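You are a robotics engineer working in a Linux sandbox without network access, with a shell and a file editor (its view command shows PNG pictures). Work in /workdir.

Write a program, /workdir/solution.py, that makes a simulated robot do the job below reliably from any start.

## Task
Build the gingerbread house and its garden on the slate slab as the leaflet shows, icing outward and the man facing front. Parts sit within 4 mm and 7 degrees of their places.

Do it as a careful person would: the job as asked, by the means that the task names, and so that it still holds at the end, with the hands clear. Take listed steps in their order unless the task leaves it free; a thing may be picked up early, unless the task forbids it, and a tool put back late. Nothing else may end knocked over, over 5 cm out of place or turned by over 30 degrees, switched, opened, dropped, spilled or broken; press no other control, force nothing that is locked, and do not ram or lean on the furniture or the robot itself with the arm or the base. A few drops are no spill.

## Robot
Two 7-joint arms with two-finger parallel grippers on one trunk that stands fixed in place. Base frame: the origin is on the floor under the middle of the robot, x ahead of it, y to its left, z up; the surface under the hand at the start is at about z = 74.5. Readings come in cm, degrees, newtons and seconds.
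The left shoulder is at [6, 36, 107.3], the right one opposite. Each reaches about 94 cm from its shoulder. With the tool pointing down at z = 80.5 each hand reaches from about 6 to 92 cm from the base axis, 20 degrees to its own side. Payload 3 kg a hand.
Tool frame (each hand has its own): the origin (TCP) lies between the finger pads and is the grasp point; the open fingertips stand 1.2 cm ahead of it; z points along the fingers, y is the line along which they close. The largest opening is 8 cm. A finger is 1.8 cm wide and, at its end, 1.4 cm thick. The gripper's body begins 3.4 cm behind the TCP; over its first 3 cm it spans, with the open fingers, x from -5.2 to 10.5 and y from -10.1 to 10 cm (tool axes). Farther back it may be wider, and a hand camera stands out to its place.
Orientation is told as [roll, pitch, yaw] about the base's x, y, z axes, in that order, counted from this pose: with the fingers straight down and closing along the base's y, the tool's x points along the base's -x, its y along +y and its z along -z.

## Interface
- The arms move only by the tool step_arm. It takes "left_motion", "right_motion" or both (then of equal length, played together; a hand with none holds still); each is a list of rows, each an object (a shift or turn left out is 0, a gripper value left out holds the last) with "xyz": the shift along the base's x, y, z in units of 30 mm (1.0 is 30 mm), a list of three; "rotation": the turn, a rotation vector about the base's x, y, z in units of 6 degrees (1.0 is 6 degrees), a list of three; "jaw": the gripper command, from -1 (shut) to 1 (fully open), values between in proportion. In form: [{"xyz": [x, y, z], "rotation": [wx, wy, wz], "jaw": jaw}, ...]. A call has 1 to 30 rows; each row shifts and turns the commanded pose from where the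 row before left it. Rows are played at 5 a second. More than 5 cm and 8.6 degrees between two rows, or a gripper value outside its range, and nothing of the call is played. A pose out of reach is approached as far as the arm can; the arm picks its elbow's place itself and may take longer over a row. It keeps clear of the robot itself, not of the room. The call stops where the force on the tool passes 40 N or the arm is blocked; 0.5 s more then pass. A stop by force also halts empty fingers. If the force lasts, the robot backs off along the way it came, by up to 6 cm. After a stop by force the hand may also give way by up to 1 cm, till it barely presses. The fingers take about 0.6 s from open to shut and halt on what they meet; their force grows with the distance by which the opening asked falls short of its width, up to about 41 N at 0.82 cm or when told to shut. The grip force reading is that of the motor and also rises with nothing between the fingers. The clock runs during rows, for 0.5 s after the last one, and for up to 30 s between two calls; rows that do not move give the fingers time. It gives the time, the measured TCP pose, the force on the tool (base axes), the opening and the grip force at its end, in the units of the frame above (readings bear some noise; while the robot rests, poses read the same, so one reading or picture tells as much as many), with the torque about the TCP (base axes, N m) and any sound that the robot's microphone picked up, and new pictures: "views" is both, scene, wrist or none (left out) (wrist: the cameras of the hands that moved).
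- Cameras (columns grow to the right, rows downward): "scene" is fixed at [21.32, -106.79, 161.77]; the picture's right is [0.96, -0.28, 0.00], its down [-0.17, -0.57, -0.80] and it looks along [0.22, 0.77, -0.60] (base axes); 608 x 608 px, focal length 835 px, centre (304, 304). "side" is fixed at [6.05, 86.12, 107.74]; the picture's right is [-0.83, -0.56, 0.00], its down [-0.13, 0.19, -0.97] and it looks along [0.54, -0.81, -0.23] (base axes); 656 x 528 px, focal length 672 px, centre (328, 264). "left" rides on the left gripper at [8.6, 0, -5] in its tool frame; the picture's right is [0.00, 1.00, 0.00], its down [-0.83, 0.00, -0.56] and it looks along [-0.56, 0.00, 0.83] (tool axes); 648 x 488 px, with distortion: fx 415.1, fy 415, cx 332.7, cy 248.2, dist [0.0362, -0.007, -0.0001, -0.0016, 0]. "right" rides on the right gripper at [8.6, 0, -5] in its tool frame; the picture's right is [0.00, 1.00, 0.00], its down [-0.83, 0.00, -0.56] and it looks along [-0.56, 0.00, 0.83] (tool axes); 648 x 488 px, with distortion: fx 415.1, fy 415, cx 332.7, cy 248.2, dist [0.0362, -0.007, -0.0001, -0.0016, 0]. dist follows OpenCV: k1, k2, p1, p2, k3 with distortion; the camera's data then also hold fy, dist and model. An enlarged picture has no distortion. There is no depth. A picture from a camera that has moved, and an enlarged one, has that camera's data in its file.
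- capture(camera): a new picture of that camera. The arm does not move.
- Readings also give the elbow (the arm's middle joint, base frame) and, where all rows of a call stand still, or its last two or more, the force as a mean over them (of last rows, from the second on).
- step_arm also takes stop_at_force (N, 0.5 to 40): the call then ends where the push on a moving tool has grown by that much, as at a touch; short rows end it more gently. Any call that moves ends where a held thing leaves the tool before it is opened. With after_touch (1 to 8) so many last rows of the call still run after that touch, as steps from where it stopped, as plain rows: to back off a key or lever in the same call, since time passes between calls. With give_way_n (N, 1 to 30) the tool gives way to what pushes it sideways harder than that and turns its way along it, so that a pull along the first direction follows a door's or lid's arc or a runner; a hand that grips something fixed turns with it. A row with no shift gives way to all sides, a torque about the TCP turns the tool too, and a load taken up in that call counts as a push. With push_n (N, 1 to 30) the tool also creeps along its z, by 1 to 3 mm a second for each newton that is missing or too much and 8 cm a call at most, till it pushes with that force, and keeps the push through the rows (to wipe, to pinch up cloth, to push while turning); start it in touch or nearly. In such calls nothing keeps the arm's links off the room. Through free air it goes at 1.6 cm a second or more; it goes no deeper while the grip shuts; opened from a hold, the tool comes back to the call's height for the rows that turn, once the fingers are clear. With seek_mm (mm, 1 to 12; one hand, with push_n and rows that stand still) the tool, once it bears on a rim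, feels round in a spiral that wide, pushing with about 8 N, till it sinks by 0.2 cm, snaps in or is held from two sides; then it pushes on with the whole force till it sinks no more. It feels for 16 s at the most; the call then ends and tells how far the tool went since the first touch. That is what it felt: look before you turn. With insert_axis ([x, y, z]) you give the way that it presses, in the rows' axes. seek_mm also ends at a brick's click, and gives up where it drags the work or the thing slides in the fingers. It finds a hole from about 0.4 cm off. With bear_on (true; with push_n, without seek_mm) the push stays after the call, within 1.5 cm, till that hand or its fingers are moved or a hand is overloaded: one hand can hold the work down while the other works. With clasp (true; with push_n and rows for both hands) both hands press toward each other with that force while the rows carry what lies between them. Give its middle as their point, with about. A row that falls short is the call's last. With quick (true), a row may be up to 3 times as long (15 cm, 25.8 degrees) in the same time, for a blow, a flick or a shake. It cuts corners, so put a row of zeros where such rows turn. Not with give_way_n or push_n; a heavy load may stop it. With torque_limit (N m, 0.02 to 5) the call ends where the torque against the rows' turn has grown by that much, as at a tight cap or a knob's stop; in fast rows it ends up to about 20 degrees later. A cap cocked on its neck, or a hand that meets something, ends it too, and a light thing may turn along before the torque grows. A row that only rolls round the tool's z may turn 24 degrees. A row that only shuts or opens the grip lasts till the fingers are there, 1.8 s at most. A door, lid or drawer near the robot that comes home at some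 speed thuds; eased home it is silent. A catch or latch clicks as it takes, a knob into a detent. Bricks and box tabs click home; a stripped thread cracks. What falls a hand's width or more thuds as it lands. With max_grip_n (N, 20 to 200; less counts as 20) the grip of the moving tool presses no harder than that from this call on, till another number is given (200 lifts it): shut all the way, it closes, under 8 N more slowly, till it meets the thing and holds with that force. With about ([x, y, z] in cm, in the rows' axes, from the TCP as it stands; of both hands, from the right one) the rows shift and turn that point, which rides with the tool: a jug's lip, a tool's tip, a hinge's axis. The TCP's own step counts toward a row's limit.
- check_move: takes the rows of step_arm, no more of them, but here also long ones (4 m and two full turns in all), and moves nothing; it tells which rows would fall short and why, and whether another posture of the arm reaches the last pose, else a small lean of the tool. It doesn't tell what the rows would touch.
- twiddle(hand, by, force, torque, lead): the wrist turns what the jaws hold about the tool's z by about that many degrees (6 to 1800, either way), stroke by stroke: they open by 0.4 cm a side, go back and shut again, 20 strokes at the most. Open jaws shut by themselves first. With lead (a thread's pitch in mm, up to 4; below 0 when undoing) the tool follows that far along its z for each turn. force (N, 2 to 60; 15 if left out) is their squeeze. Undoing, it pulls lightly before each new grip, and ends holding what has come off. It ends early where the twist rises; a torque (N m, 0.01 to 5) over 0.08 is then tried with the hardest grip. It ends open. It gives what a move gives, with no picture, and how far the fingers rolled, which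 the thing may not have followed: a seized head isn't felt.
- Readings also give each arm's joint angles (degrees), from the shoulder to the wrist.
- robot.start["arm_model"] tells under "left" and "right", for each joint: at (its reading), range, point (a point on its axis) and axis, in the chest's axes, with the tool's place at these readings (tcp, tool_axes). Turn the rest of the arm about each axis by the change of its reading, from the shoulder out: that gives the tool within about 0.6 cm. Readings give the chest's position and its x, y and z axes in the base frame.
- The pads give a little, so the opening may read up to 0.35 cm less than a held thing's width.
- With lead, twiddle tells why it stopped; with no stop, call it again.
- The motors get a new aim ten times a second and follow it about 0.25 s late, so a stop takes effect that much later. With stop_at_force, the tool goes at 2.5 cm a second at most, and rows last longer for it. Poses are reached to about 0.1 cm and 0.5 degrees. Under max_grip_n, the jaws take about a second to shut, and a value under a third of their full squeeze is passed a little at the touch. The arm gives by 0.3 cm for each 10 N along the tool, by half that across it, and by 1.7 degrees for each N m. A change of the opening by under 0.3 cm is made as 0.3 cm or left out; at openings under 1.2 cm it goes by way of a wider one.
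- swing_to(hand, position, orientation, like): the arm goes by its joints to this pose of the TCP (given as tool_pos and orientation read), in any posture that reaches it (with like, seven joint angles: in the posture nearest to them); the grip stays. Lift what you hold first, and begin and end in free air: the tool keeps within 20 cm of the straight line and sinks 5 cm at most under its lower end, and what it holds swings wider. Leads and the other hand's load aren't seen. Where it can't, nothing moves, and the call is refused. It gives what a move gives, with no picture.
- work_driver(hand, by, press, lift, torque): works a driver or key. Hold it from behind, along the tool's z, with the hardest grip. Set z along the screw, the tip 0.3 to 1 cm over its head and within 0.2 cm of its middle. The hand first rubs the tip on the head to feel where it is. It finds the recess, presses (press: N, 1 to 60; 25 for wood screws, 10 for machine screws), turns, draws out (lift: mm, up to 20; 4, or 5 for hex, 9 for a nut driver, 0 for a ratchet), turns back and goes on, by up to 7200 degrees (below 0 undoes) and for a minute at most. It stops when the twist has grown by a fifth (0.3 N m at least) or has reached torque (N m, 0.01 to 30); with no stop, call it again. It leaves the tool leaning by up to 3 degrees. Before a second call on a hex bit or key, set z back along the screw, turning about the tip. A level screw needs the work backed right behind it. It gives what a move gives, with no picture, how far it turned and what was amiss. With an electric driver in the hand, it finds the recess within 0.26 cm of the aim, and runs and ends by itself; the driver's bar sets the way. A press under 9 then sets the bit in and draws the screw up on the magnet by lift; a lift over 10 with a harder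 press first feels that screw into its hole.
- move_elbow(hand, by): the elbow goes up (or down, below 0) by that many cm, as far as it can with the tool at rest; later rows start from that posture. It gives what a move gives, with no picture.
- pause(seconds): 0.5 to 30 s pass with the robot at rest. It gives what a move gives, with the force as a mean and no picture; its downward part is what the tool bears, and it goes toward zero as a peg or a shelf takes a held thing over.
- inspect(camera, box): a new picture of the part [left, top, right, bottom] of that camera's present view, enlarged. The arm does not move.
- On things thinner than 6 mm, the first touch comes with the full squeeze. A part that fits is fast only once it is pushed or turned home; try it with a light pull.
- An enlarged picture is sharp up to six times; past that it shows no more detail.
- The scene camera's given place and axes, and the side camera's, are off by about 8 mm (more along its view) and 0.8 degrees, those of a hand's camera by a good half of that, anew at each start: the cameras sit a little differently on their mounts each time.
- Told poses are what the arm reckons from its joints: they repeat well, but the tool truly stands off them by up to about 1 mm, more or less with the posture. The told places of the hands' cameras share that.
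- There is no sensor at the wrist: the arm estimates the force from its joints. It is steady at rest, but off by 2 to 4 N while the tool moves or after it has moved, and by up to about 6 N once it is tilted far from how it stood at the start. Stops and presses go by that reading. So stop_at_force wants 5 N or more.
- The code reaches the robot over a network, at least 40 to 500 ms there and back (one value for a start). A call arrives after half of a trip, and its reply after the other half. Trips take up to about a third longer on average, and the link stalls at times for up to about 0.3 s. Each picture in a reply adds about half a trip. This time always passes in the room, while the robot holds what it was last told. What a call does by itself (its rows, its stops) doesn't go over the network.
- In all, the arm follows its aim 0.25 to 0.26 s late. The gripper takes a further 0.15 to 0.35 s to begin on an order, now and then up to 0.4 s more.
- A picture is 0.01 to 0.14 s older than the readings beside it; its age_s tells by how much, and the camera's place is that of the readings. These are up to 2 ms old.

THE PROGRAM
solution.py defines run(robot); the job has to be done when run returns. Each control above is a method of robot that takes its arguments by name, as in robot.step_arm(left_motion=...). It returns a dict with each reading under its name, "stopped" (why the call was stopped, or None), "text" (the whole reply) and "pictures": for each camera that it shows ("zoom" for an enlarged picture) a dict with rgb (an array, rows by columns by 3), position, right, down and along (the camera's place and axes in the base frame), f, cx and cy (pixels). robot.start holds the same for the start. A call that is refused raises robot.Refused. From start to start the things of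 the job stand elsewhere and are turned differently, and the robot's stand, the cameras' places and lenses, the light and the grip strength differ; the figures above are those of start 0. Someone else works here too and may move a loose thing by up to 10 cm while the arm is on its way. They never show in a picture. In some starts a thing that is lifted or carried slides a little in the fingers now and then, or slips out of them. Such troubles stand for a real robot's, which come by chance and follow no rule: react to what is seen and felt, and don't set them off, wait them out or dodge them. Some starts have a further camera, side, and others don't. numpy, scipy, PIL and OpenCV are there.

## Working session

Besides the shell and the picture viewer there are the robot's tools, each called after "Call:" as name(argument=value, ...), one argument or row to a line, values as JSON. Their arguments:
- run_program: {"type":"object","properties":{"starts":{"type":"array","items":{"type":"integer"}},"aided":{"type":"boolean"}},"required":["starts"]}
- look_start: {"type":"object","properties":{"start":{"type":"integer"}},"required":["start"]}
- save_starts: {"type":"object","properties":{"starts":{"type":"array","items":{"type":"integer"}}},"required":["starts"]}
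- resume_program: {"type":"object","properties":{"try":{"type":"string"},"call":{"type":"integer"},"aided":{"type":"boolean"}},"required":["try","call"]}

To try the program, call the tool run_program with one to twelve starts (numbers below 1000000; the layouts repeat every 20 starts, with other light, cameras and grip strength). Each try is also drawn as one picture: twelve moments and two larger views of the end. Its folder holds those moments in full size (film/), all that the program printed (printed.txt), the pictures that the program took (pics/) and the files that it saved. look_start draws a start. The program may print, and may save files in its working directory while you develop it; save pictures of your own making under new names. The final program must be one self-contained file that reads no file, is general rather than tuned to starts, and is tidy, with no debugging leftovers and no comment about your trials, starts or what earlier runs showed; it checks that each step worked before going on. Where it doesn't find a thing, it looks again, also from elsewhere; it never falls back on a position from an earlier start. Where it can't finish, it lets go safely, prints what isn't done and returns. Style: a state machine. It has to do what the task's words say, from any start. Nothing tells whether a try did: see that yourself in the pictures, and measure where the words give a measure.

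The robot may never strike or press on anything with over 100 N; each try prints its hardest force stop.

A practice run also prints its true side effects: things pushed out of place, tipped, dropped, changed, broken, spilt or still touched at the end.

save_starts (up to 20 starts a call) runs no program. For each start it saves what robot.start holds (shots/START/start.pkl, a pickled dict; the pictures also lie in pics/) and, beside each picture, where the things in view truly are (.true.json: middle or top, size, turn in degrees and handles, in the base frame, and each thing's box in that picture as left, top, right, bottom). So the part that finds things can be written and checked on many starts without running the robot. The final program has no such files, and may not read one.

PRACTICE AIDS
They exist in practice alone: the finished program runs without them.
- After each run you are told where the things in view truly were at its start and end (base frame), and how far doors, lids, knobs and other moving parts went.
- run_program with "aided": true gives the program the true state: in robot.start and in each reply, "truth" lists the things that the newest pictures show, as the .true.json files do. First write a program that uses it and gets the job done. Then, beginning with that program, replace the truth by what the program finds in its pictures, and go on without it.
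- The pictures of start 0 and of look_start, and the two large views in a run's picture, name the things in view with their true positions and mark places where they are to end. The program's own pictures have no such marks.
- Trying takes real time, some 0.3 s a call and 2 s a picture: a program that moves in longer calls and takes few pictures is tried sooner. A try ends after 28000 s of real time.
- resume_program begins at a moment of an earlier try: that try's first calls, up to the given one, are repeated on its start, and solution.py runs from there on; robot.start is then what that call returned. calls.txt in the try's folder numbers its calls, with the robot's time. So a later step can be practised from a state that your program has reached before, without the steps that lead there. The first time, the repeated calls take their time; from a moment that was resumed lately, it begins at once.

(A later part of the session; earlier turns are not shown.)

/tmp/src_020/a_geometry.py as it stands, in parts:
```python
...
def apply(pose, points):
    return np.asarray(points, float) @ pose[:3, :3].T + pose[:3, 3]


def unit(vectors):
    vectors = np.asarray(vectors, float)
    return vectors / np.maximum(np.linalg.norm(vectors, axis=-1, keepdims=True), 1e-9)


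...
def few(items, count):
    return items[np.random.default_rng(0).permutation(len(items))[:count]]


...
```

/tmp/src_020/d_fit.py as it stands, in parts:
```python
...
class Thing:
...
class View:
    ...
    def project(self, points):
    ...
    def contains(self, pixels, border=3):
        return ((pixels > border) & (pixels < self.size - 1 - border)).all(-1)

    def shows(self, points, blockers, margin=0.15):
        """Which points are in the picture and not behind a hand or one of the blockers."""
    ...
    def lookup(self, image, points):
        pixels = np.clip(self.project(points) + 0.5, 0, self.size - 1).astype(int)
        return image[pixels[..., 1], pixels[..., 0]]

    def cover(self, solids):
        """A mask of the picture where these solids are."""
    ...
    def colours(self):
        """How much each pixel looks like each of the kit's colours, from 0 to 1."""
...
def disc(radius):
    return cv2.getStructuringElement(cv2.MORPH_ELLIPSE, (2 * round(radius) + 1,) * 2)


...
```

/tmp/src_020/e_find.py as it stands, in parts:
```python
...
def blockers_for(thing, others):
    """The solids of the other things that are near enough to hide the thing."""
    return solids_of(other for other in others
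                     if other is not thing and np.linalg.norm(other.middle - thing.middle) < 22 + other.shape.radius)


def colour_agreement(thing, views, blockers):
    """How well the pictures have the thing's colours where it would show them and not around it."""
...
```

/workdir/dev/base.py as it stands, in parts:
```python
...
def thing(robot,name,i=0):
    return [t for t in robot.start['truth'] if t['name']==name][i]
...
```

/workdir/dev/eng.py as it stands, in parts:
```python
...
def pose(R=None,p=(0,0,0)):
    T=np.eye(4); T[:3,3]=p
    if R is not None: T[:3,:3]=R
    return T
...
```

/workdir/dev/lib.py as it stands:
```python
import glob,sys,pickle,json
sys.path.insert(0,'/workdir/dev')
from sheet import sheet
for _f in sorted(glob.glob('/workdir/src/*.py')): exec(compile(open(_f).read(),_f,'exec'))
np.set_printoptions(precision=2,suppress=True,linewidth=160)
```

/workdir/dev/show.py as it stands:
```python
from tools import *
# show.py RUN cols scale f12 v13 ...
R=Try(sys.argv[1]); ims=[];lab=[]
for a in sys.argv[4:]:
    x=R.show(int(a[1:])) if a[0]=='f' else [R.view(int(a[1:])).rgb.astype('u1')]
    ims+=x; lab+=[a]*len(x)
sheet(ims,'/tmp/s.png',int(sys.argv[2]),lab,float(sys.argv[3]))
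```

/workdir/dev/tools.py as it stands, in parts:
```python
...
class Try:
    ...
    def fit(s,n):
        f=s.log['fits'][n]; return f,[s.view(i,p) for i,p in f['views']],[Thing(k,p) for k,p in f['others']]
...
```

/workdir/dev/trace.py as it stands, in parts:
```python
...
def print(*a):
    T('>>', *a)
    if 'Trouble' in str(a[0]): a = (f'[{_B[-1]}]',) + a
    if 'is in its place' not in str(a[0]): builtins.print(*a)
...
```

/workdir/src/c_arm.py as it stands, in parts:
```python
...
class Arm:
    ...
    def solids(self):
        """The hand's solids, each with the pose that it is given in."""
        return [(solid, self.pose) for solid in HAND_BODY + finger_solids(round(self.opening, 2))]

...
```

```bash
cd /workdir; cat src/d_fit.py
```

```text
# ---------------------------------------------------------------- fitting shapes to pictures

@dataclass(eq=False)
class Thing:
    kind: str
    pose: np.ndarray

    @property
    def shape(self):
        return SHAPES[self.kind]

    @property
    def middle(self):
        return apply(self.pose, self.shape.middle)

    def solids(self):
        return [(solid, self.pose) for solid in self.shape.solids]

    def at(self, pose):
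        return Thing(self.kind, pose)


class View:
    """A picture, the camera's pose (x right, y down, z ahead) and the hands that may hide things."""

    def __init__(self, picture, pose, hands, cast):
        self.rgb = picture["rgb"].astype(np.float32)
        self.pose, self.hands, self.cast = pose, hands, cast
        self.focal = np.array([picture["f"], picture.get("fy", picture["f"])])
        self.centre = np.array([picture["cx"], picture["cy"]]) - 0.5
        self.distortion = picture.get("dist", np.zeros(5))
        self.size = np.array(self.rgb.shape[1::-1])
        self.blurs = {}

    @property
    def eye(self):
        return self.pose[:3, 3]

    def project(self, points):
        local = (points - self.eye) @ self.pose[:3, :3]
        x, y = np.moveaxis(local[..., :2] / np.maximum(local[..., 2:], 1e-3), -1, 0)
        k1, k2, p1, p2, _ = self.distortion
        r2 = np.minimum(x * x + y * y, 2.0)
        radial = 1 + k1 * r2 + k2 * r2 * r2
        x, y = (x * radial + 2 * p1 * x * y + p2 * (r2 + 2 * x * x),
                y * radial + 2 * p2 * x * y + p1 * (r2 + 2 * y * y))
        return np.stack([x, y], -1) * self.focal + self.centre

    def contains(self, pixels, border=3):
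        return ((pixels > border) & (pixels < self.size - 1 - border)).all(-1)

    def shows(self, points, blockers, margin=0.15):
        """Which points are in the picture and not behind a hand or one of the blockers."""
        shown = self.contains(self.project(points))
        for solid, pose in self.hands + blockers:
            if shown.any():
                to_own = inverse(pose)
                shown[shown] = ~solid.hides(apply(to_own, points[shown]), apply(to_own, self.eye), margin)
        return shown

    def sample(self, pixels, blur):
        if blur not in self.blurs:
            self.blurs[blur] = cv2.GaussianBlur(self.rgb, (0, 0), blur)
        return cv2.remap(self.blurs[blur], pixels.astype(np.float32), None, cv2.INTER_LINEAR,
                         borderMode=cv2.BORDER_REPLICATE)

    def lookup(self, image, points):
        pixels = np.clip(self.project(points) + 0.5, 0, self.size - 1).astype(int)
        return image[pixels[..., 1], pixels[..., 0]]

    def cover(self, solids):
        """A mask of the picture where these solids are."""
        mask = np.zeros(self.size[::-1], np.uint8)
        for solid, pose in solids:
            corners = apply(pose, solid.corners)
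            if ((corners - self.eye) @ self.pose[:3, 2]).min() > 1:
                low, high = np.split(self.project(corners).round().astype(np.int32), 2)
                sides = np.stack([low, high, np.roll(high, 1, 0), np.roll(low, 1, 0)], 1)
                for polygon in [low, high, *sides]:
                    cv2.fillPoly(mask, [polygon], 1)
        return cv2.dilate(mask, None) > 0

    @cached_property
    def tint(self):
        """For each pixel, the logarithms of red over green and of green over blue."""
        return -np.diff(np.log(cv2.GaussianBlur(self.rgb, (0, 0), 0.6) + 6), axis=2)

    @cached_property
    def scale(self):
        """Pixels for each cm at the table."""
        return self.focal[0] * max(-self.pose[2, 2], 0.5) / (self.eye[2] - TABLE_HEIGHT)

    @cached_property
    def colours(self):
        """How much each pixel looks like each of the kit's colours, from 0 to 1."""
        def ramp(values, none, full):
            return np.clip((values - none) / (full - none), 0, 1).astype(np.float32)

        red, yellow = np.moveaxis(self.tint - self.cast, 2, 0)
        blue = cv2.GaussianBlur(self.rgb[..., 2], (0, 0), 0.6) + 10
        around = cv2.morphologyEx(blue, cv2.MORPH_OPEN, disc(0.9 * self.scale))
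        speck = cv2.morphologyEx(red.astype(np.float32), cv2.MORPH_TOPHAT, disc(0.45 * self.scale))
        maps = {"brown": ramp(red - yellow / 2, 0.12, 0.18) * ramp(red, 0.26, 0.36),
                "green": ramp(red, 0.05, -0.12) * ramp(yellow, 0.15, 0.3),
                "red": np.maximum(ramp(red - yellow / 2, 0.38, 0.55), ramp(speck, 0.25, 0.45)),
                "yellow": ramp(yellow - red, 0.22, 0.38) * ramp(red, -0.05, 0.05),
                "grey": ramp(np.hypot(red, yellow), 0.17, 0.1) * ramp(blue, 40, 60),
                "white": ramp(blue / around, 1.15, 1.45) * ramp(yellow, 0.5, 0.3)}
        maps["paper"] = cv2.morphologyEx(maps["grey"], cv2.MORPH_CLOSE, np.ones((15, 15)))
        maps["bare"] = 1 - cv2.dilate(np.maximum(maps["white"], maps["yellow"]), disc(0.1 * self.scale))
        return maps


def disc(radius):
    return cv2.getStructuringElement(cv2.MORPH_ELLIPSE, (2 * round(radius) + 1,) * 2)


def visible_edges(shape, pose, view, blockers):
    """Indices of the shape's edge points that the view shows, with a weight and a side for each."""
    eye = apply(inverse(pose), view.eye)
    point, way, a, b = shape.edges.transpose(1, 0, 2)
    sight = unit(eye - point)
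    facing_a, facing_b = (sight * a).sum(1), (sight * b).sum(1)
    outline = np.where(shape.painted, facing_a > 0.3, facing_a * facing_b < 0)
    crease = ~shape.painted & (np.minimum(facing_a, facing_b) > 0.15) & ((a * b).sum(1) < 0.6)
    chosen = np.flatnonzero((outline | crease) & (np.abs((sight * way).sum(1)) < 0.93))
    outward = np.where(shape.painted[:, None], b, unit(a + b))
    lifted = point + 0.04 * np.where(shape.painted[:, None], a, outward)
    chosen = chosen[view.contains(view.project(apply(pose, point[chosen])))]
    for solid in shape.solids:
        chosen = chosen[~solid.hides(lifted[chosen], eye, 0.01)]
    chosen = chosen[view.shows(apply(pose, (lifted + 0.3 * sight)[chosen]), blockers)]
    return chosen, outline[chosen], outward[chosen]


@dataclass
class Matches:
    """For each edge point of a shape, the strongest edges of a picture near it."""
    slopes: np.ndarray
    offsets: np.ndarray
    strengths: np.ndarray
    weights: np.ndarray
    noise: np.ndarray


def match_edges(shape, pose, view, blockers, pivot, spread, slack):
    """Searches across each visible edge, as far as the spread of the pose may have moved it."""
    chosen, outline, outward = visible_edges(shape, pose, view, blockers)
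    if len(chosen) < 4:
        return None
    points = apply(pose, shape.edges[chosen, 0])
    ways, outward = shape.edges[chosen, 1] @ pose[:3, :3].T, outward @ pose[:3, :3].T
    across = unit(np.cross(ways, points - view.eye))
    across *= np.sign((across * outward).sum(1) + 1e-9)[:, None]
    pixels = view.project(points)
    along = unit(view.project(points + 0.01 * ways) - pixels)
    normal = along @ np.array([[0, 1], [-1, 0]])
    scale = ((view.project(points + 0.01 * across) - pixels) * normal).sum(1) * 100
    normal, scale = normal * np.sign(scale)[:, None], np.abs(scale)

    own = across @ pivot[:3, :3]
    slopes = np.c_[own, np.radians(np.cross(apply(inverse(pivot), points), own))]
    reach = np.median(scale * (2.5 * np.linalg.norm(slopes * spread, axis=1) + slack)) + 3
    step = 0.7 * 2 ** int(np.clip(np.log2(max(reach / 28, np.median(scale) / 60, 1)) + 0.5, 0, 3))
    ticks = step * np.arange(-int(reach / step) - 2, int(reach / step) + 3)
    lines = pixels[:, None] + ticks[:, None] * normal[:, None]
    profile = np.mean([view.sample(lines + k * step * along[:, None], step) for k in (-1.7, 0, 1.7)], axis=0)
    change = profile[:, 2:] - profile[:, :-2]
    steepness = np.linalg.norm(change, axis=2)
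    before, peak, after = steepness[:, :-2], steepness[:, 1:-1], steepness[:, 2:]
    offsets = ticks[2:-2] + step * (before - after) / np.minimum(2 * (before - 2 * peak + after), -1e-9)
    contrast = peak / (profile[:, 2:-2].mean(2) + 40)
    strengths = ((peak >= before) & (peak > after)) * contrast ** 2 / (contrast ** 2 + 0.07 ** 2)
    unexpected = (change[:, 1:-1].sum(2) > 0) == shape.brighter[chosen, None]
    strengths *= np.where(unexpected & outline[:, None], 0.45, 1.0)
    best = np.argsort(-strengths, axis=1)[:, :2 + int(min(len(ticks) / 10, 5))]
    breadth = shape.girth[chosen] * scale * (np.abs((across * outward).sum(1)) + 0.01)
    return Matches(slopes, np.take_along_axis(offsets, best, 1) / scale[:, None],
                   np.take_along_axis(strengths, best, 1),
                   np.where(outline, 1.0, 0.3) * np.minimum(breadth / 2.5, 1), np.hypot(0.025, 0.8 / scale))


@dataclass
class Fit:
    change: np.ndarray
    support: float = 0.0
    seen: float = 0.0


def settle(matches, steps, so_far, spread, widths):
    """Draws each of the trial steps to the nearest strong edges; gives the best and its support."""
    for width in widths:
        width = np.hypot(width, matches.noise)
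        misses = matches.offsets - (steps @ matches.slopes.T)[..., None]
        likeness = matches.strengths * np.exp(-0.5 * (misses / width[:, None]) ** 2)
        nearest = likeness.argmax(2)[..., None]
        likeness, misses = (np.take_along_axis(a, nearest, 2)[..., 0] for a in (likeness, misses))
        weights = matches.weights * likeness / (likeness + 0.15) / width ** 2 / 3
        normal = np.einsum("mn,ni,nj->mij", weights, matches.slopes, matches.slopes, optimize=True)
        pull = (weights * misses) @ matches.slopes - (steps + so_far) / spread ** 2
        steps = steps + np.linalg.solve(normal + np.diag(spread ** -2.0), pull[..., None])[..., 0]
    score = np.log(likeness + 0.15) @ matches.weights / 3 - 0.5 * (((steps + so_far) / spread) ** 2).sum(1)
    best = score.argmax()
    return steps[best], np.average(likeness[best], weights=matches.weights)


def fit(shape, pose, views, spread, blockers, pivot):
    """The small change of the pose after which the shape's edges agree best with the pictures.

    The spread tells how far off the pose may be, along and about the axes of the pivot.
    """
    spread = np.array(spread, float)
    trials = np.random.default_rng(0).normal(size=(100, 6)) * spread
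    rounds = [(1.0, 0.1, trials, [0.2, 0.2, 0.14, 0.1, 0.07, 0.05, 0.05]),
              (0.2, 0.15, trials[:12] * 0.2, [0.1, 0.07, 0.05, 0.03, 0.02]),
              (0.0, 0.1, trials[:1] * 0, [0.04, 0.02, 0.01, 0, 0, 0.03])]
    so_far, result = np.zeros(6), Fit(np.eye(4))
    for share, slack, steps, widths in rounds:
        found = [match_edges(shape, result.change @ pose, view, blockers, pivot, share * spread, slack)
                 for view in views]
        found = [m for m in found if m]
        if not found:
            return Fit(np.eye(4))
        count = min(m.offsets.shape[1] for m in found)
        thinning = 1 + sum(len(m.noise) for m in found) * len(steps) // 30000
        matches = Matches(*(np.concatenate(parts)[::thinning] for parts in zip(
            *[(m.slopes, m.offsets[:, :count], m.strengths[:, :count], m.weights, m.noise) for m in found])))
        step, support = settle(matches, np.r_[[np.zeros(6)], steps[1:]], so_far, spread, widths)
        so_far = so_far + step
        result = Fit(pivot @ twist(so_far) @ inverse(pivot), support, matches.weights.sum())
    return result
```

```bash
cd /workdir; cat src/e_find.py; sed -n 1,150p src/b_shapes.py
```

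```text
# ---------------------------------------------------------------- finding things

DOUBTFUL, CONVINCING, CLEAR, CERTAIN = 0.25, 0.37, 0.53, 0.78
STICK_REST_HEIGHT = 1.3


@dataclass
class Sighting:
    """A thing as fitted to pictures: how well they agree, from 0 to 1, and how much of it they show."""
    thing: Thing
    agreement: float
    seen: float

    @property
    def merit(self):
        return self.agreement * min(1.0, self.seen / 25)

    @property
    def confirmed(self):
        return self.merit > CONVINCING

    @property
    def refuted(self):
        return self.seen > 15 and self.agreement < DOUBTFUL


def solids_of(things):
    return [solid for thing in things for solid in thing.solids()]


def blockers_for(thing, others):
    """The solids of the other things that are near enough to hide the thing."""
    return solids_of(other for other in others
                     if other is not thing and np.linalg.norm(other.middle - thing.middle) < 22 + other.shape.radius)


def colour_agreement(thing, views, blockers):
    """How well the pictures have the thing's colours where it would show them and not around it."""
    shape, hits = thing.shape, defaultdict(list)
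    for view in views:
        hidden = view.cover(view.hands + [(solid, pose) for solid, pose in blockers if solid.colour == shape.colour]
                            + thing.solids())
        halo = apply(thing.pose, shape.halo)
        halo = halo[view.contains(view.project(halo)) & ~view.lookup(hidden, halo)]
        hits["halo"] += list(1 - view.lookup(view.colours[shape.colour], halo))
        for colour, spots in shape.spots.items():
            points, normals = apply(thing.pose, spots[:, 0]), spots[:, 1] @ thing.pose[:3, :3].T
            sight = unit(view.eye - points)
            chosen = few(np.flatnonzero((sight * normals).sum(1) > 0.2), 80)
            chosen = chosen[view.shows((points + 0.25 * sight)[chosen], blockers + thing.solids(), 0.0)]
            image = view.colours[colour]
            image = image if colour == "bare" else cv2.dilate(image, disc(0.1 * view.scale))
            hits[colour] += list(view.lookup(image, points[chosen]))
    weights = [min(len(found), 16) * (0.3 if colour == "red" else 1) for colour, found in hits.items()]
    rates = [np.log(0.15 + 0.85 * np.mean(found)) if found else 0 for found in hits.values()]
    return np.exp(np.average(rates, weights=weights)) if hits[shape.colour] else 0.0


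def refine(thing, views, things, spread):
    """Fits a thing to the pictures. The spread tells how far off it may be, along and about the base's axes."""
    blockers = blockers_for(thing, things)
    result = fit(thing.shape, thing.pose, views, spread, blockers, shift(*thing.middle))
    return sighting_of(thing.at(result.change @ thing.pose), result, views, blockers)


def sighting_of(thing, result, views, blockers):
    return Sighting(thing, result.support * colour_agreement(thing, views, blockers), result.seen)


def refine_either_way(part, views, things, spread):
    """Fits a part whose iced face may have been taken for its bare one."""
    sighting = refine(part, views, things, spread)
    if part.kind not in PLATES or "bare" not in part.shape.spots:
        return sighting
    others = [thing for thing in things if thing is not part]
    reverse = refine(part.at(part.pose @ turn("z", 180)), views, others, spread)
    return reverse if reverse.merit > 1.2 * sighting.merit else sighting


def squeeze(kind):
    """A held biscuit is a little narrower along the line of the grip."""
    return np.diag([1, {"stick": 1.0, "roof": 0.97}.get(kind, 0.95), 1, 1])


def refine_held(part, views, things, hand):
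    """Fits a part that may have slid or turned in the fingers, trying the smaller slides first."""
    blockers, sightings = blockers_for(part, things), []
    wide = (0.9, 0.2, 0.9, 4, 10, 4)
    starts = [(0, 0, (0.4, 0.12, 0.4, 1, 4, 1)), (0, 0, wide)]
    starts += [(slide, angle, wide) for slide in (0.3, 1.5) for angle in (0, 20, -20, 40, -40, 65, -65)]
    for slide, angle, spread in starts:
        in_hand = shift(z=slide) @ turn("y", angle) @ inverse(hand) @ part.pose
        result = fit(part.shape, hand @ squeeze(part.kind) @ in_hand, views, spread, blockers, hand)
        sightings.append(sighting_of(part.at(result.change @ hand @ in_hand), result, views, blockers))
        best = max(sightings, key=lambda sighting: sighting.merit * (1.1 if sighting is sightings[0] else 1))
        if best.merit > (CLEAR if len(sightings) < 2 else CONVINCING):
            break
    return best


def level_slab(pose):
    """The slab's pose as it lies on the table."""
    return shift(*pose[:2, 3], TABLE_HEIGHT + SLAB_THICKNESS) @ turn("z", heading(pose[:3, 0]))


def calibrate_cameras(arms, slab, views):
    """Finds the slab's exact place, and each camera's mount and colour cast, from (arm, view) pairs of the slab."""
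    top = slab.shape.spots["grey"]
    top = apply(slab.pose, top[top[:, 1, 2] > 0.9, 0])
    for arm in arms:
        tints = [view.lookup(view.tint, top[view.shows(top, [])]) for owner, view in views if owner is arm]
        if len(tints) < 3:
            raise Trouble(f"the {arm.side} camera has too few views of the slab")
        arm.cast = np.median(np.concatenate(tints), axis=0)
    records = [(arms.index(arm), view, view.pose @ inverse(arm.mount)) for arm, view in views]
    for arm, view in views:
        view.cast = arm.cast

    def misses(values, seen):
        pose, mounts = shift(*values[:2], slab.pose[2, 3]) @ turn("z", values[2]), values[3:].reshape(2, 6)
        return np.concatenate([mounts.ravel() / 0.6] + [
            difference(pose, told @ twist(mounts[index]) @ relative) / (0.06, 0.06, 0.06, 0.25, 0.25, 0.1)
            for index, told, relative in seen])

    values = np.r_[slab.pose[:2, 3], heading(slab.pose[:3, 0]), np.zeros(12)]
    for spread in ((0.7, 0.7, 0.6, 0.8, 0.8, 1.2), (0.4, 0.4, 0.4, 0.8, 0.8, 0.8)):
        sightings = [refine(slab, [view], [], spread) for _, view, _ in records]
        seen = [(index, told, inverse(view.pose) @ sighting.thing.pose)
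                for (index, view, told), sighting in zip(records, sightings) if sighting.confirmed]
        solution = least_squares(misses, values, args=(seen,), loss="soft_l1")
        values = solution.x
        slab.pose = shift(*values[:2], slab.pose[2, 3]) @ turn("z", values[2])
        for index, view, told in records:
            arms[index].mount = twist(values[3:].reshape(2, 6)[index])
            view.pose = told @ arms[index].mount
    if len(seen) < len(records) - 2 or np.abs(solution.fun).max() > 10:
        raise Trouble("the pictures of the slab don't agree")


class Evidence:
    """What the colours of some pictures say for or against a kind of thing, where no known thing is."""

    def __init__(self, kind, views, known):
        self.kind, self.shape, self.views, self.maps = kind, SHAPES[kind], views, []
        main = self.shape.colour
        for view in views:
            covered = view.cover(solids_of(thing for thing in known if thing.kind not in SUPPORTS))
            alike = [thing for thing in known if thing.shape.colour == main or thing.kind.startswith("leaflet")]
            blind = view.cover(view.hands + solids_of(alike))
            blind[[0, -1]] = blind[:, [0, -1]] = True
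            if main == "white":
                blind |= covered
            maps = {}
            for colour in self.shape.spots:
                image = cv2.dilate(view.colours[colour], disc(view.scale * (0.1 if colour in (main, "bare") else 0.3)))
                image = image - (0.9 if colour == "bare" else 0.4)
                maps[colour] = np.where(blind | (covered & (image < 0)), 0, image)
            self.maps.append(maps)

    def admits(self, points, slack):
        """Which of the points may lie on the thing."""
        votes = np.array([view.lookup(cv2.dilate(maps[self.shape.colour], disc(slack * view.scale)), points)
                          for view, maps in zip(self.views, self.maps)])
        return (votes.max(0) > 0.3) & (votes.min(0) > -0.1)

    def scores(self, turns, middles):
        """How well the thing fits with these rotation matrices and places of its middle."""
        shape, total = self.shape, np.zeros(len(middles))
        turns = np.broadcast_to(turns, (len(middles), 3, 3)).transpose(0, 2, 1).astype(np.float32)
        for view, maps in zip(self.views, self.maps):
            inside = view.contains(view.project(middles), -shape.radius * view.scale)
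            own, places = turns[inside], middles[inside, None]
            sight = own @ unit(view.eye - middles[inside])[..., None]
            total[inside] -= 1.5 * view.lookup(maps[shape.colour], (few(shape.halo, 24) - shape.middle) @ own + places).mean(1)
            for colour, spots in shape.spots.items():
                weight, spots = (3.0, few(spots, 50)) if colour == shape.colour else (2.5 / len(maps), few(spots, 16))
                facing = (spots[:, 1] @ sight)[..., 0] > 0.15
                hits = view.lookup(maps[colour], (spots[:, 0] - shape.middle) @ own + places)
                total[inside] += weight * (hits * facing).sum(1) / (facing.sum(1) + 1)
        return total

    def best(self, turns, middles, scores, count):
        """The best poses that differ from each other."""
        poses = []
        while len(poses) < count and len(scores) and scores.max() > 0.8:
            i = scores.argmax()
            poses.append(frame(*turns[i].T, middles[i]) @ shift(*-self.shape.middle))
            alike = (turns * turns[i]).sum((1, 2)) > 1 + 2 * np.cos(np.radians(25))
            scores = np.where(alike & (np.linalg.norm(middles - middles[i], axis=1) < 1.5), 0, scores)
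        return poses


def laid_out(evidence):
    """Likely poses of a thing that stands or lies as it was laid out, each with its spread."""
    kind, shape = evidence.kind, evidence.shape
    foot = SLAB_THICKNESS if kind == "slab" else BOARD_THICKNESS + STICK_REST_HEIGHT * (kind == "stick")
    pitch, step = (1.0, 6) if kind == "slab" else (0.6, 9)
    cells = np.mgrid[15:90:pitch, -75:75:pitch, 0:1].reshape(3, -1).T + (TABLE_HEIGHT + foot) * UP
    cells = cells[evidence.admits(cells + np.median(shape.spots[shape.colour][:, 0, 2]) * UP, 0.6)]
    middles = few(cells, 2500) + shape.middle[2] * UP
    turns = np.array([turn("z", angle)[:3, :3] for angle in range(0, 360, step)])
    scores = np.concatenate([evidence.scores(rotation, middles) for rotation in turns])
    poses = evidence.best(np.repeat(turns, len(middles), 0), np.tile(middles, (len(turns), 1)), scores, 8)
    lean = {"roof": 4.0, "slab": 1.0}.get(kind, 0.5)
    return [(pose, (0.5, 0.5, 0.3, lean, lean, 4)) for pose in poses]


def leaflet_in(view, known):
    """The leaflet that faces the robot in the picture, or None."""
    evidence = Evidence("leaflet", [view], known)
    grid = np.mgrid[55:115:1.5, -35:35:1.5, -30:31:5].reshape(3, -1).T
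    turns = Rotation.from_rotvec(grid[:, 2:] * UP, degrees=True).as_matrix()
    middles = grid * (1, 1, 0) + (TABLE_HEIGHT + evidence.shape.middle[2]) * UP
    sightings = (refine(Thing("leaflet", pose), [view], known, (1.2, 1.2, 0.4, 0.5, 0.5, 3))
                 for pose in evidence.best(turns, middles, evidence.scores(turns, middles), 12))
    return next((sighting.thing for sighting in sightings if sighting.merit > CERTAIN), None)


def tumbled(evidence):
    """Likely poses of a part that may lie in any way, found by trying many and improving the best."""
    shape, random = evidence.shape, np.random.default_rng(0)
    cells = np.mgrid[15:90:0.8, -75:75:0.8, TABLE_HEIGHT + 0.5:TABLE_HEIGHT + 15:0.8].reshape(3, -1).T
    cells = cells[evidence.admits(cells, 0.2)]
    if not len(cells):
        return []

    def rated(turns, middles):
        matrices = turns.as_matrix()
        lowest = (matrices[:, 2] @ (shape.solids[0].corners - shape.middle).T).min(1) + middles[:, 2]
        return evidence.scores(matrices, middles) - 2 * np.maximum(TABLE_HEIGHT - lowest, 0)

    count, climbers, trials = 12000, 150, 8
    half_turns = Rotation.from_rotvec(np.r_[180 * np.eye(3), np.zeros((15, 3))], degrees=True)
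    flat = (Rotation.from_rotvec(random.uniform(0, 360, (count // 2, 1)) * UP, degrees=True)
            * Rotation.from_rotvec(random.choice([0, 90, 180, 270], (count // 2, 1)) * (1, 0, 0), degrees=True))
    turns = Rotation.concatenate([flat, Rotation.from_quat(random.normal(size=(count // 2, 4)))])
    middles = random.choice(cells, count) - turns.apply(0.7 * (random.choice(shape.skin, count) - shape.middle))
    scores = rated(turns, middles)
    chosen = np.argsort(-scores)[:climbers]
    for size in np.geomspace(1.0, 0.15, 20):
        parents = np.repeat(chosen, trials)
        steps = size * random.normal(size=(len(parents), 6)) * (random.random((len(parents), 6)) < 0.6)
        flips = random.integers(len(half_turns), size=len(parents))
        steps[::trials], flips[::trials] = 0, len(half_turns) - 1
        turns = turns[parents] * Rotation.from_rotvec(20 * steps[:, 3:], degrees=True) * half_turns[flips]
        middles = middles[parents] + steps[:, :3]
        scores = rated(turns, middles)
        chosen = scores.reshape(-1, trials).argmax(1) + np.arange(0, len(scores), trials)
    poses = evidence.best(turns[chosen].as_matrix(), middles[chosen], scores[chosen], 10)
    return [(pose, (0.4, 0.4, 0.4, 5, 5, 5)) for pose in poses]


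def depths(thing, other):
    """How far points of the thing's skin lie inside the other thing."""
    return -other.shape.distance(apply(inverse(other.pose) @ thing.pose, thing.shape.skin))


def overlap(thing, other):
    return (depths(thing, other) > (0.25 if other.kind in SUPPORTS else 0)).mean() > 0.15


def identify(kinds, guesses, views, known, admissible=lambda thing: True):
    """Those of the wanted things that the pictures show, apart from the known ones; the clearest first."""
    found, kinds = [], list(kinds)
    while kinds and views:
        others, count = known + found, len(found)
        sightings = [refine(Thing(kind, pose), views, others, spread)
                     for kind in sorted(set(kinds)) for pose, spread in guesses(Evidence(kind, views, others))]
        for sighting in sorted(sightings, key=lambda sighting: -sighting.merit):
            thing = sighting.thing
            if (sighting.confirmed and thing.kind in kinds and admissible(thing)
                    and not any(overlap(thing, other) for other in known + found)):
                found.append(thing)
                kinds.remove(thing.kind)
        if len(found) == count:
            break
    return found


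def board_under(kind, parts, views):
    """The board, found by the parts that stand in their places on it and by its edges; or None."""
    pairs = [(part.pose[:3, 3] * (1, 1, 0), np.array([x, y, 0]))
             for part in parts for name, x, y in BOARDS[kind] if name == part.kind]
    options = []
    for (a, own_a), (b, own_b) in combinations(pairs, 2):
        pose = shift(*a) @ turn("z", heading(b - a) - heading(own_b - own_a)) @ shift(*-own_a)
        count = sum(np.linalg.norm(apply(pose, own) - point) < 0.5 for point, own in pairs)
        options += [(count + np.linalg.norm(b - a) / 100, pose)] if count > 1 else []
    if not options:
        return None
    found = Thing(kind, moved(max(options, key=lambda option: option[0])[1], (TABLE_HEIGHT + BOARD_THICKNESS) * UP))
    result = fit(found.shape, found.pose, views, (0.2, 0.2, 0.02, 0.02, 0.02, 0.7), blockers_for(found, parts), found.pose)
    return found.at(result.change @ found.pose)


# ---------------------------------------------------------------- the kit

TABLE_HEIGHT = 74.5
THICKNESS = 0.7
SLAB_THICKNESS = 1.4
BOARD_THICKNESS = 0.8
CLIP_HEIGHT = 0.8
PITCH = 40.0
FACING = turn("x", 90)
FRONT = shift(y=-THICKNESS / 2) @ FACING
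BACK = turn("z", 180) @ FRONT
PALE = ("white", "yellow", "paper")


@dataclass
class Mark:
    """A decoration on a face: its edges and points that have its colour."""
    colour: str
    edges: np.ndarray
    spots: np.ndarray
    radius: float


def mark(colour, face, rim, outward, spots, radius, height):
    def lifted(points, z=height):
        return apply(face, np.c_[points, np.full(len(points), z)])

    normal = face[:3, 2]
    outward = np.c_[outward, np.zeros(len(outward))] @ face[:3, :3].T
    edges = [(p, np.cross(normal, o), normal, o) for p, o in zip(lifted(rim), outward)]
    spots = [(p, normal) for p in lifted(spots, max(height, 0.08))]
    return Mark(colour, np.array(edges), np.array(spots), radius)


def dot(colour, face, x, y, radius, height=0.04):
    outward = np.array(arc(0, 0, 1, 10, 370, int(6 + 14 * radius)))
    spots = arc(x, y, radius * 0.55, 45, 405, 4) if radius > 0.7 else [(x, y)]
    return mark(colour, face, (x, y) + radius * outward, outward, spots, radius, height)


def piping(face, line, width=0.17):
    """A line of white icing."""
    line = np.array(line, float)
    pieces = [(p, unit(b - a)) for a, b in zip(line, line[1:]) for p in spaced(a, b, 0.6)]
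    middle, way = np.array(pieces).transpose(1, 0, 2)
    outward = np.r_[way, -way] @ np.array([[0, 1], [-1, 0]])
    rim = np.r_[middle, middle] + outward * width / 2
    return mark("white", face, rim, outward, middle, width / 2, 0.05)


def zigzag(face, half_length, y, swing, period):
    count = round(4 * half_length / period) + 1
    xs = np.linspace(-half_length, half_length, count)
    return piping(face, [(x, y + swing * (-1) ** i) for i, x in enumerate(xs)])


def window(x, z):
    return [dot("yellow", FRONT, x, z, 1.0), piping(FRONT, arc(x, z, 1.09, 0, 359.9, 15))]


class Shape:
    """Solids and marks of one kind of thing, sampled for fitting and for clearance checks."""

    def __init__(self, solids, marks=(), step=0.35):
        self.solids, self.colour = solids, solids[0].colour
        pieces = [(s.edges(step), s.colour, np.inf) for s in solids] + [(m.edges, m.colour, m.radius) for m in marks]
        self.edges = np.concatenate([edges for edges, _, _ in pieces])
        self.girth = np.concatenate([[radius] * len(edges) for edges, _, radius in pieces])
        self.brighter = np.concatenate([[colour in PALE] * len(edges) for edges, colour, _ in pieces])
        self.painted = np.isfinite(self.girth)
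        faces = [s.faces(1.7 * step) for s in solids]
        self.skin = np.concatenate([self.edges[~self.painted, 0]] + [f[:, 0] for f in faces])
        self.box = np.array([self.skin.min(0), self.skin.max(0)])
        self.middle = self.box.mean(0)
        self.radius = np.linalg.norm(self.box[1] - self.middle)
        point, _, a, b = solids[0].edges(1.2).transpose(1, 0, 2)
        halo = point + 0.9 * unit(a + b)
        self.halo = halo[self.distance(halo) > 0.55]

        self.spots = {}
        for solid, spots in zip(solids, faces):
            for decoration in marks:
                distances = np.linalg.norm(spots[:, None, 0] - decoration.spots[:, 0], axis=2)
                spots = spots[distances.min(1) > min(decoration.radius, 0.4) + 0.2]
            self.add_spots(solid.colour, spots)
        for decoration in marks:
            self.add_spots(decoration.colour, decoration.spots)

    def add_spots(self, colour, spots):
        self.spots[colour] = np.concatenate([self.spots.get(colour, spots[:0]), spots])

    def with_bare_back(self):
        """Notes that the face behind the icing has none."""
        iced = np.concatenate([spots for colour, spots in self.spots.items() if colour in PALE])
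        self.add_spots("bare", np.stack([iced[:, 0] - (THICKNESS + 0.08) * iced[:, 1], -iced[:, 1]], 1))
        return self

    def distance(self, points):
        return np.min([solid.distance(points) for solid in self.solids], axis=0)


def biscuit(half, colour, marks):
    """A flat part: x runs along it, z up from its foot, and its front faces -y."""
    return Shape([Prism(mirrored(half), -THICKNESS / 2, THICKNESS / 2, FACING, colour)], marks)


def slot(x, mouth, end):
    """The outline of a slot with a chamfered mouth, from its left lip to its right lip."""
    throat = mouth + 0.35 * np.sign(end - mouth)
    return [(x - 0.62, mouth), (x - 0.42, throat), (x - 0.42, end),
            (x + 0.42, end), (x + 0.42, throat), (x + 0.62, mouth)]


def wall():
    half = [(6.2, 0), (6.2, 6)] + slot(4.5, 6, 2.95)[::-1]
    marks = window(-1.9, 3.1) + window(1.9, 3.1) + [zigzag(FRONT, 3.6, 5.3, 0.2, 1.2)]
    return biscuit(half, "brown", marks).with_bare_back()


def gable(with_door):
    door = [(0.7, 4.4), (1.4, 3.4), (1.4, 0)] if with_door else []
    ear = [(6.2, 6), (6.65, 6.536), (6.037, 7.05), (5.587, 6.514)]
    marks = window(0, 7.4)
    for x in (-2.8, 2.8):
        marks += [dot(colour, FRONT, x, z, 0.35) for colour, z in (("red", 2), ("green", 3.5), ("red", 5))]
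    if with_door:
        marks.append(piping(FRONT, mirrored([(1.7, 0.15), (1.7, 3.5), (0.92, 4.68)])))
    return biscuit(door + slot(4.5, 0, 3.05) + [(6.2, 0)] + ear + [(0, 11.2)], "brown", marks).with_bare_back()


def tree(tall):
    tiers = [(2.8, 0), (2.8, 0.9), (1.7, 2.7), (2.3, 2.7), (1.3, 4.6), (1.8, 4.6)]
    if tall:
        half = slot(0, 0, 3.25)[3:] + tiers + [(0.15, 8)]
    else:
        half = tiers + [(1.12, 6)] + slot(0, 6, 3.15)[:2:-1]
    marks = [dot("red" if tall else "white", face, side * x, z, 0.22)
             for face in (FRONT, BACK) for side in (-1, 1) for x, z in ((1.8, 1.37), (1.3, 3.28), (1.0, 4.98))]
    return biscuit(half, "green", marks)


def man():
    half = [(0, 1.2), (0.6, 0), (1.9, 0), (1.9, 0.5), (1.0, 2.3), (1.0, 3.3)]
    half += arc(1.79, 3.95, 0.65, -90, 90, 7) + arc(0, 5.5, 1.1, -55, 90, 9)
    marks = [dot("red", FRONT, 0, z, 0.24) for z in (2.33, 3.13, 3.93)]
    for side in (-1, 1):
        marks += [dot("white", FRONT, side * 0.4, 5.85, 0.16), piping(FRONT, [(side * 1.8, 3.4), (side * 1.8, 4.45)])]
    return biscuit(half, "brown", marks).with_bare_back()
```

```bash
cd /workdir; export PYTHONPATH=dev:/tmp:$PYTHONPATH; sed -n 1,60p runs/020_start36/trace.txt | cut -c1-130; tail -1 runs/020_start36/trace.txt; python3 dev/show.py 020_start36 3 0.8 f2 f4 f6 f3 f5 f7
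```

```text
find_slab [] call 0 t None real 0
   identify#0 v[0] 0/1 2s 
   identify#1 v[1] 1/1 2s slab [ 41.5 -11.8  75.2] up [ 0.01 -0.01  1.  ]
calibrate [] call 5 t 9.4 real 11
   fit#2 slab v[2] agree 0.35 seen 821 [-0.23 -0.1   0.23 -0.46 -0.3   0.37]
   fit#3 slab v[3] agree 0.46 seen 562 [-0.25  0.1   0.2  -0.69 -0.62  0.4 ]
   fit#4 slab v[4] agree 0.33 seen 603 [-0.07  0.02  0.23 -0.25 -0.08  0.43]
   fit#5 slab v[5] agree 0.44 seen 574 [0.09 0.23 0.07 0.58 0.21 0.43]
   fit#6 slab v[6] agree 0.31 seen 832 [0.24 0.33 0.21 0.24 0.16 0.46]
   fit#7 slab v[7] agree 0.58 seen 832 [ 0.06  0.55 -0.47 -0.42 -0.19  0.07]
   fit#8 slab v[8] agree 0.63 seen 586 [-0.03  0.45 -0.45 -0.37 -0.26  0.11]
   fit#9 slab v[9] agree 0.60 seen 651 [ 0.25  0.12 -0.29 -0.39  0.71  0.06]
   fit#10 slab v[10] agree 0.68 seen 539 [-0.16 -0.05 -0.45  0.32  0.39  0.07]
   fit#11 slab v[11] agree 0.56 seen 831 [-0.06 -0.09 -0.42  0.3   0.68  0.11]
   fit#12 slab v[2] agree 0.35 seen 821 [-0.17 -0.12 -0.02 -0.07  0.03 -0.28]
   fit#13 slab v[3] agree 0.47 seen 566 [ 0.01 -0.01  0.06 -0.16 -0.33 -0.03]
   fit#14 slab v[4] agree 0.33 seen 611 [ 0.02 -0.01  0.05 -0.4   0.36 -0.16]
   fit#15 slab v[5] agree 0.44 seen 575 [ 0.01 -0.01 -0.05 -0.   -0.13  0.05]
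   fit#16 slab v[6] agree 0.31 seen 832 [ 0.22 -0.02 -0.02 -0.33  0.2  -0.1 ]
   fit#17 slab v[7] agree 0.58 seen 832 [-0.02  0.09 -0.07  0.07 -0.07 -0.  ]
   fit#18 slab v[8] agree 0.63 seen 587 [ 0.01  0.   -0.02  0.02  0.06  0.01]
   fit#19 slab v[9] agree 0.61 seen 644 [-0.04 -0.07  0.05 -0.1   0.3  -0.01]
   fit#20 slab v[10] agree 0.68 seen 540 [ 0.01  0.01 -0.   -0.06  0.07 -0.03]
   fit#21 slab v[11] agree 0.56 seen 831 [0.   0.   0.03 0.09 0.22 0.03]
>> Trouble: the pictures of the slab don't agree
recover [] call 40 t 70.2 real 64
find_slab [] call 41 t 70.2 real 68
   identify#22 v[12] 0/1 7s 
   identify#23 v[13] 1/1 5s slab [ 41.5 -11.6  75.5] up [ 0. -0.  1.]
calibrate [] call 46 t 87.7 real 90
   fit#24 slab v[14] agree 0.36 seen 822 [-0.28 -0.16 -0.03 -0.04  0.07 -0.23]
   fit#25 slab v[15] agree 0.51 seen 567 [-0.06 -0.01 -0.05  0.07  0.43 -0.05]
   fit#26 slab v[16] agree 0.38 seen 617 [-0.02 -0.01  0.02 -0.45  0.55 -0.14]
   fit#27 slab v[17] agree 0.41 seen 576 [-0.02 -0.03 -0.04 -0.03 -0.04  0.1 ]
   fit#28 slab v[18] agree 0.38 seen 837 [ 0.14 -0.1  -0.05 -0.3   0.1  -0.06]
   fit#29 slab v[19] agree 0.60 seen 832 [ 0.02  0.06 -0.06  0.1  -0.14  0.04]
   fit#30 slab v[20] agree 0.60 seen 600 [-0.03 -0.03 -0.01 -0.    0.04  0.08]
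   fit#31 slab v[21] agree 0.65 seen 645 [-0.08 -0.07  0.03 -0.07  0.24  0.05]
   fit#32 slab v[22] agree 0.68 seen 554 [-0.05 -0.01 -0.   -0.08  0.08  0.05]
   fit#33 slab v[23] agree 0.49 seen 832 [-0.05 -0.03  0.04  0.09  0.36  0.09]
   fit#34 slab v[14] agree 0.36 seen 822 [-0.11 -0.14 -0.01 -0.09 -0.25 -0.08]
   fit#35 slab v[15] agree 0.51 seen 566 [ 0.    0.   -0.01 -0.13  0.09 -0.07]
   fit#36 slab v[16] agree 0.38 seen 616 [-0.01  0.03  0.05 -0.14  0.38 -0.02]
   fit#37 slab v[17] agree 0.41 seen 576 [-0.01 -0.03 -0.    0.15  0.28  0.06]
   fit#38 slab v[18] agree 0.38 seen 837 [ 0.06  0.01 -0.02  0.01  0.29  0.02]
   fit#39 slab v[19] agree 0.60 seen 832 [ 0.01  0.08 -0.05  0.1  -0.08 -0.01]
   fit#40 slab v[20] agree 0.60 seen 600 [-0.02 -0.02 -0.01 -0.02  0.08  0.  ]
   fit#41 slab v[21] agree 0.65 seen 645 [-0.05 -0.05  0.03 -0.01  0.26  0.  ]
   fit#42 slab v[22] agree 0.68 seen 554 [ 0.   -0.   -0.   -0.06  0.03 -0.03]
   fit#43 slab v[23] agree 0.48 seen 832 [ 0.01 -0.    0.04  0.13  0.32  0.03]
find_leaflet [] call 81 t 148.7 real 165
   fit#44 leaflet v[24] agree 0.84 seen 191 [ 0.02  0.06  0.27 -0.18 -0.15 -0.25]
survey [] call 83 t 154.5 real 172
   identify#45 v[25, 26, 27, 28] 13/13 48s 
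choose [] call 91 t 165.5 real 233
locate [left wall] call 91 t 165.5 real 233
   fit#46 slab v[29, 30] agree 0.38 seen 152 [-0.19 -0.05  0.12  0.02 -0.04 -0.02]
   fit#47 wall v[30] agree 0.66 seen 244 [ 0.15  0.01 -0.27 -0.1   0.59 -0.67]
   fit#48 wall v[30] agree 0.35 seen 136 [ 0.15  0.01 -0.28 -0.15  0.5  -0.68]
decide [left wall] call 94 t 188.5 real 254
mounts [array([ 0.22, -0.05,  0.06,  0.35, -0.23,  0.16]), array([ 0.14, -0.27, -0.46, -0.53,  0.15, -0.03])] casts [array([0.08, 0.08], dtype=float32), array([0.11, 0.07], dtype=float32)] slab [ 41.43 -11.57  75.9    0.     0.   -85.25]
```

View /tmp/s.png

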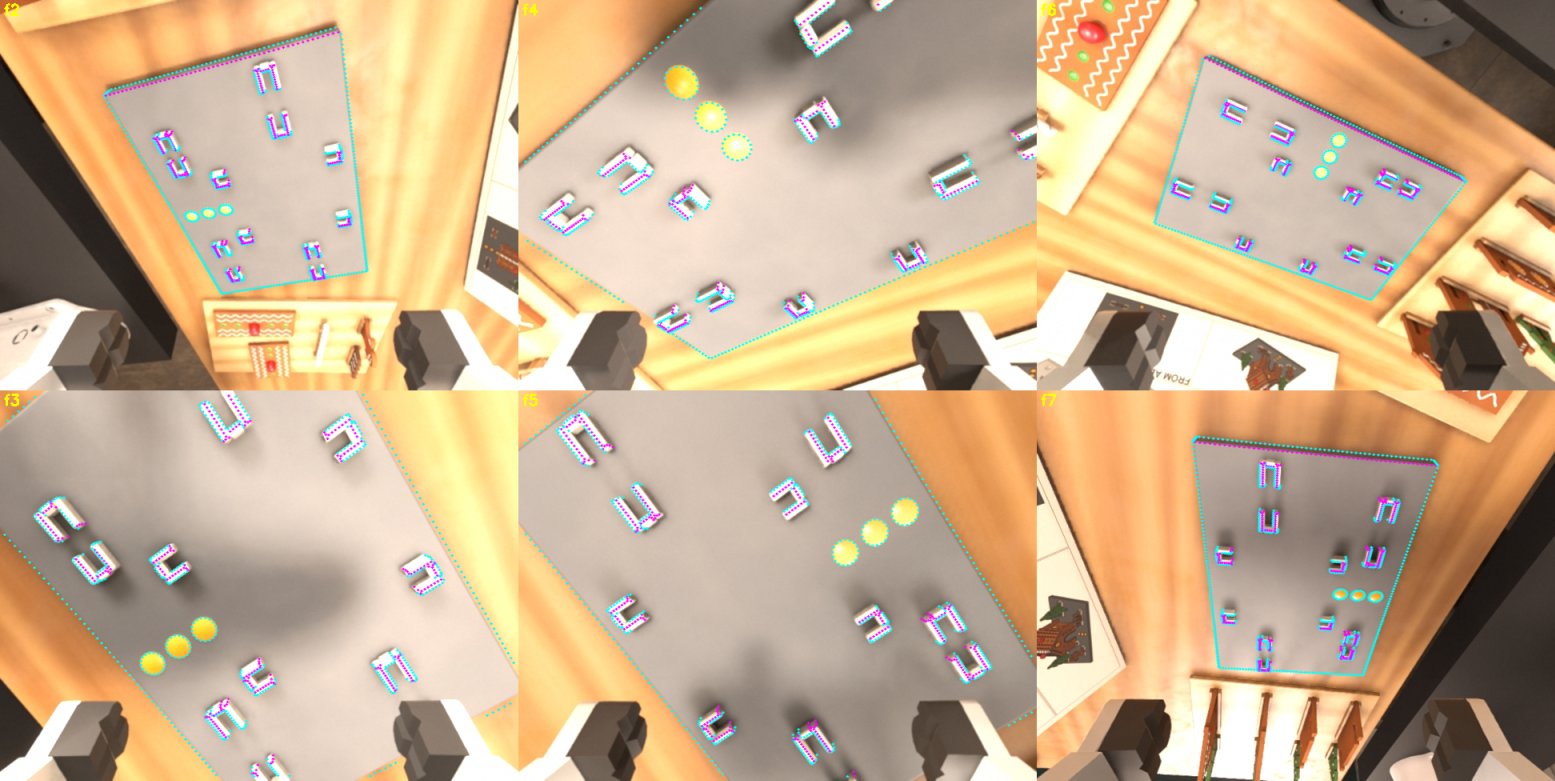

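```bash
cd /workdir; export PYTHONPATH=dev:/tmp:$PYTHONPATH; cat > dev/terms.py <<'EOF'
# terms.py RUN n n n : the terms of the colour agreement of these fits
from tools import *
def rates(thing, views, blockers):
    shape, hits = thing.shape, defaultdict(list)
    for view in views:
        hidden = view.cover(view.hands + [(solid, pose) for solid, pose in blockers if solid.colour == shape.colour] + thing.solids())
        halo = apply(thing.pose, shape.halo)
        halo = halo[view.contains(view.project(halo)) & ~view.lookup(hidden, halo)]
        hits["halo"] += list(1 - view.lookup(view.colours[shape.colour], halo))
        for colour, spots in shape.spots.items():
            points, normals = apply(thing.pose, spots[:, 0]), spots[:, 1] @ thing.pose[:3, :3].T
            sight = unit(view.eye - points)
            chosen = few(np.flatnonzero((sight * normals).sum(1) > 0.2), 80)
            chosen = chosen[view.shows((points + 0.25 * sight)[chosen], blockers + thing.solids(), 0.0)]
            image = view.colours[colour]
            image = image if colour == "bare" else cv2.dilate(image, disc(0.1 * view.scale))
            hits[colour] += list(view.lookup(image, points[chosen]))
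    return {k:(round(float(np.mean(v)),2),len(v)) for k,v in hits.items() if v}
if __name__=='__main__':
  R=Try(sys.argv[1])
  for n in map(int,sys.argv[2:]):
    f,V,O=R.fit(n); t=Thing(f['kind'],f['result']); bl=blockers_for(t,O); c=colour_agreement(t,V,bl)
    print(n,f['kind'],'merit',round(f['merit'],2),'colour',round(c,2),rates(t,V,bl),[R.log['views'][v.index]['side'] for v in V])
EOF
python3 dev/terms.py 020_start36 2 3 4 5 6 7 8 11 46 47 229 232 235 238 241; python3 dev/show.py 020_start36 4 0.6 f229 f241;  cat /tmp/p1.txt /tmp/p2.txt
```

```text
2 slab merit 0.35 colour 0.69 {'halo': (1.0, 122), 'grey': (0.98, 76), 'white': (0.93, 76), 'yellow': (0.03, 12)} ['left']
3 slab merit 0.46 colour 0.92 {'halo': (1.0, 31), 'grey': (1.0, 62), 'white': (0.82, 63), 'yellow': (0.78, 12)} ['left']
4 slab merit 0.33 colour 0.77 {'halo': (1.0, 56), 'grey': (1.0, 70), 'white': (0.81, 65), 'yellow': (0.24, 12)} ['left']
5 slab merit 0.44 colour 0.77 {'halo': (1.0, 32), 'grey': (1.0, 66), 'white': (0.88, 64), 'yellow': (0.2, 12)} ['left']
6 slab merit 0.31 colour 0.66 {'halo': (1.0, 132), 'grey': (0.96, 77), 'white': (0.9, 78), 'yellow': (0.0, 12)} ['left']
7 slab merit 0.58 colour 0.93 {'halo': (1.0, 96), 'grey': (0.95, 74), 'white': (0.86, 78), 'yellow': (0.85, 12)} ['right']
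8 slab merit 0.63 colour 0.98 {'halo': (1.0, 40), 'grey': (1.0, 62), 'white': (0.91, 71), 'yellow': (1.0, 12)} ['right']
11 slab merit 0.56 colour 0.95 {'halo': (1.0, 139), 'grey': (1.0, 76), 'white': (0.88, 78), 'yellow': (0.89, 12)} ['right']
46 slab merit 0.38 colour 0.91 {'halo': (1.0, 49), 'grey': (0.75, 8), 'white': (0.84, 9)} ['left', 'left']
47 wall merit 0.66 colour 0.98 {'halo': (1.0, 36), 'brown': (0.94, 73), 'yellow': (1.0, 8), 'white': (1.0, 40)} ['left']
229 tall tree merit 0.35 colour 0.99 {'halo': (1.0, 65), 'green': (0.97, 114), 'red': (1.0, 12)} ['right', 'left']
232 tall tree merit 0.37 colour 0.96 {'halo': (0.98, 71), 'green': (0.94, 115), 'red': (0.92, 12)} ['right', 'left']
235 tall tree merit 0.38 colour 0.98 {'halo': (0.98, 67), 'green': (0.97, 115), 'red': (1.0, 12)} ['right', 'left']
238 tall tree merit 0.32 colour 0.95 {'halo': (0.96, 49), 'green': (0.94, 63), 'red': (0.91, 11)} ['right', 'left']
241 tall tree merit 0.36 colour 0.97 {'halo': (1.0, 88), 'green': (0.94, 89), 'red': (1.0, 11)} ['right', 'left']
```

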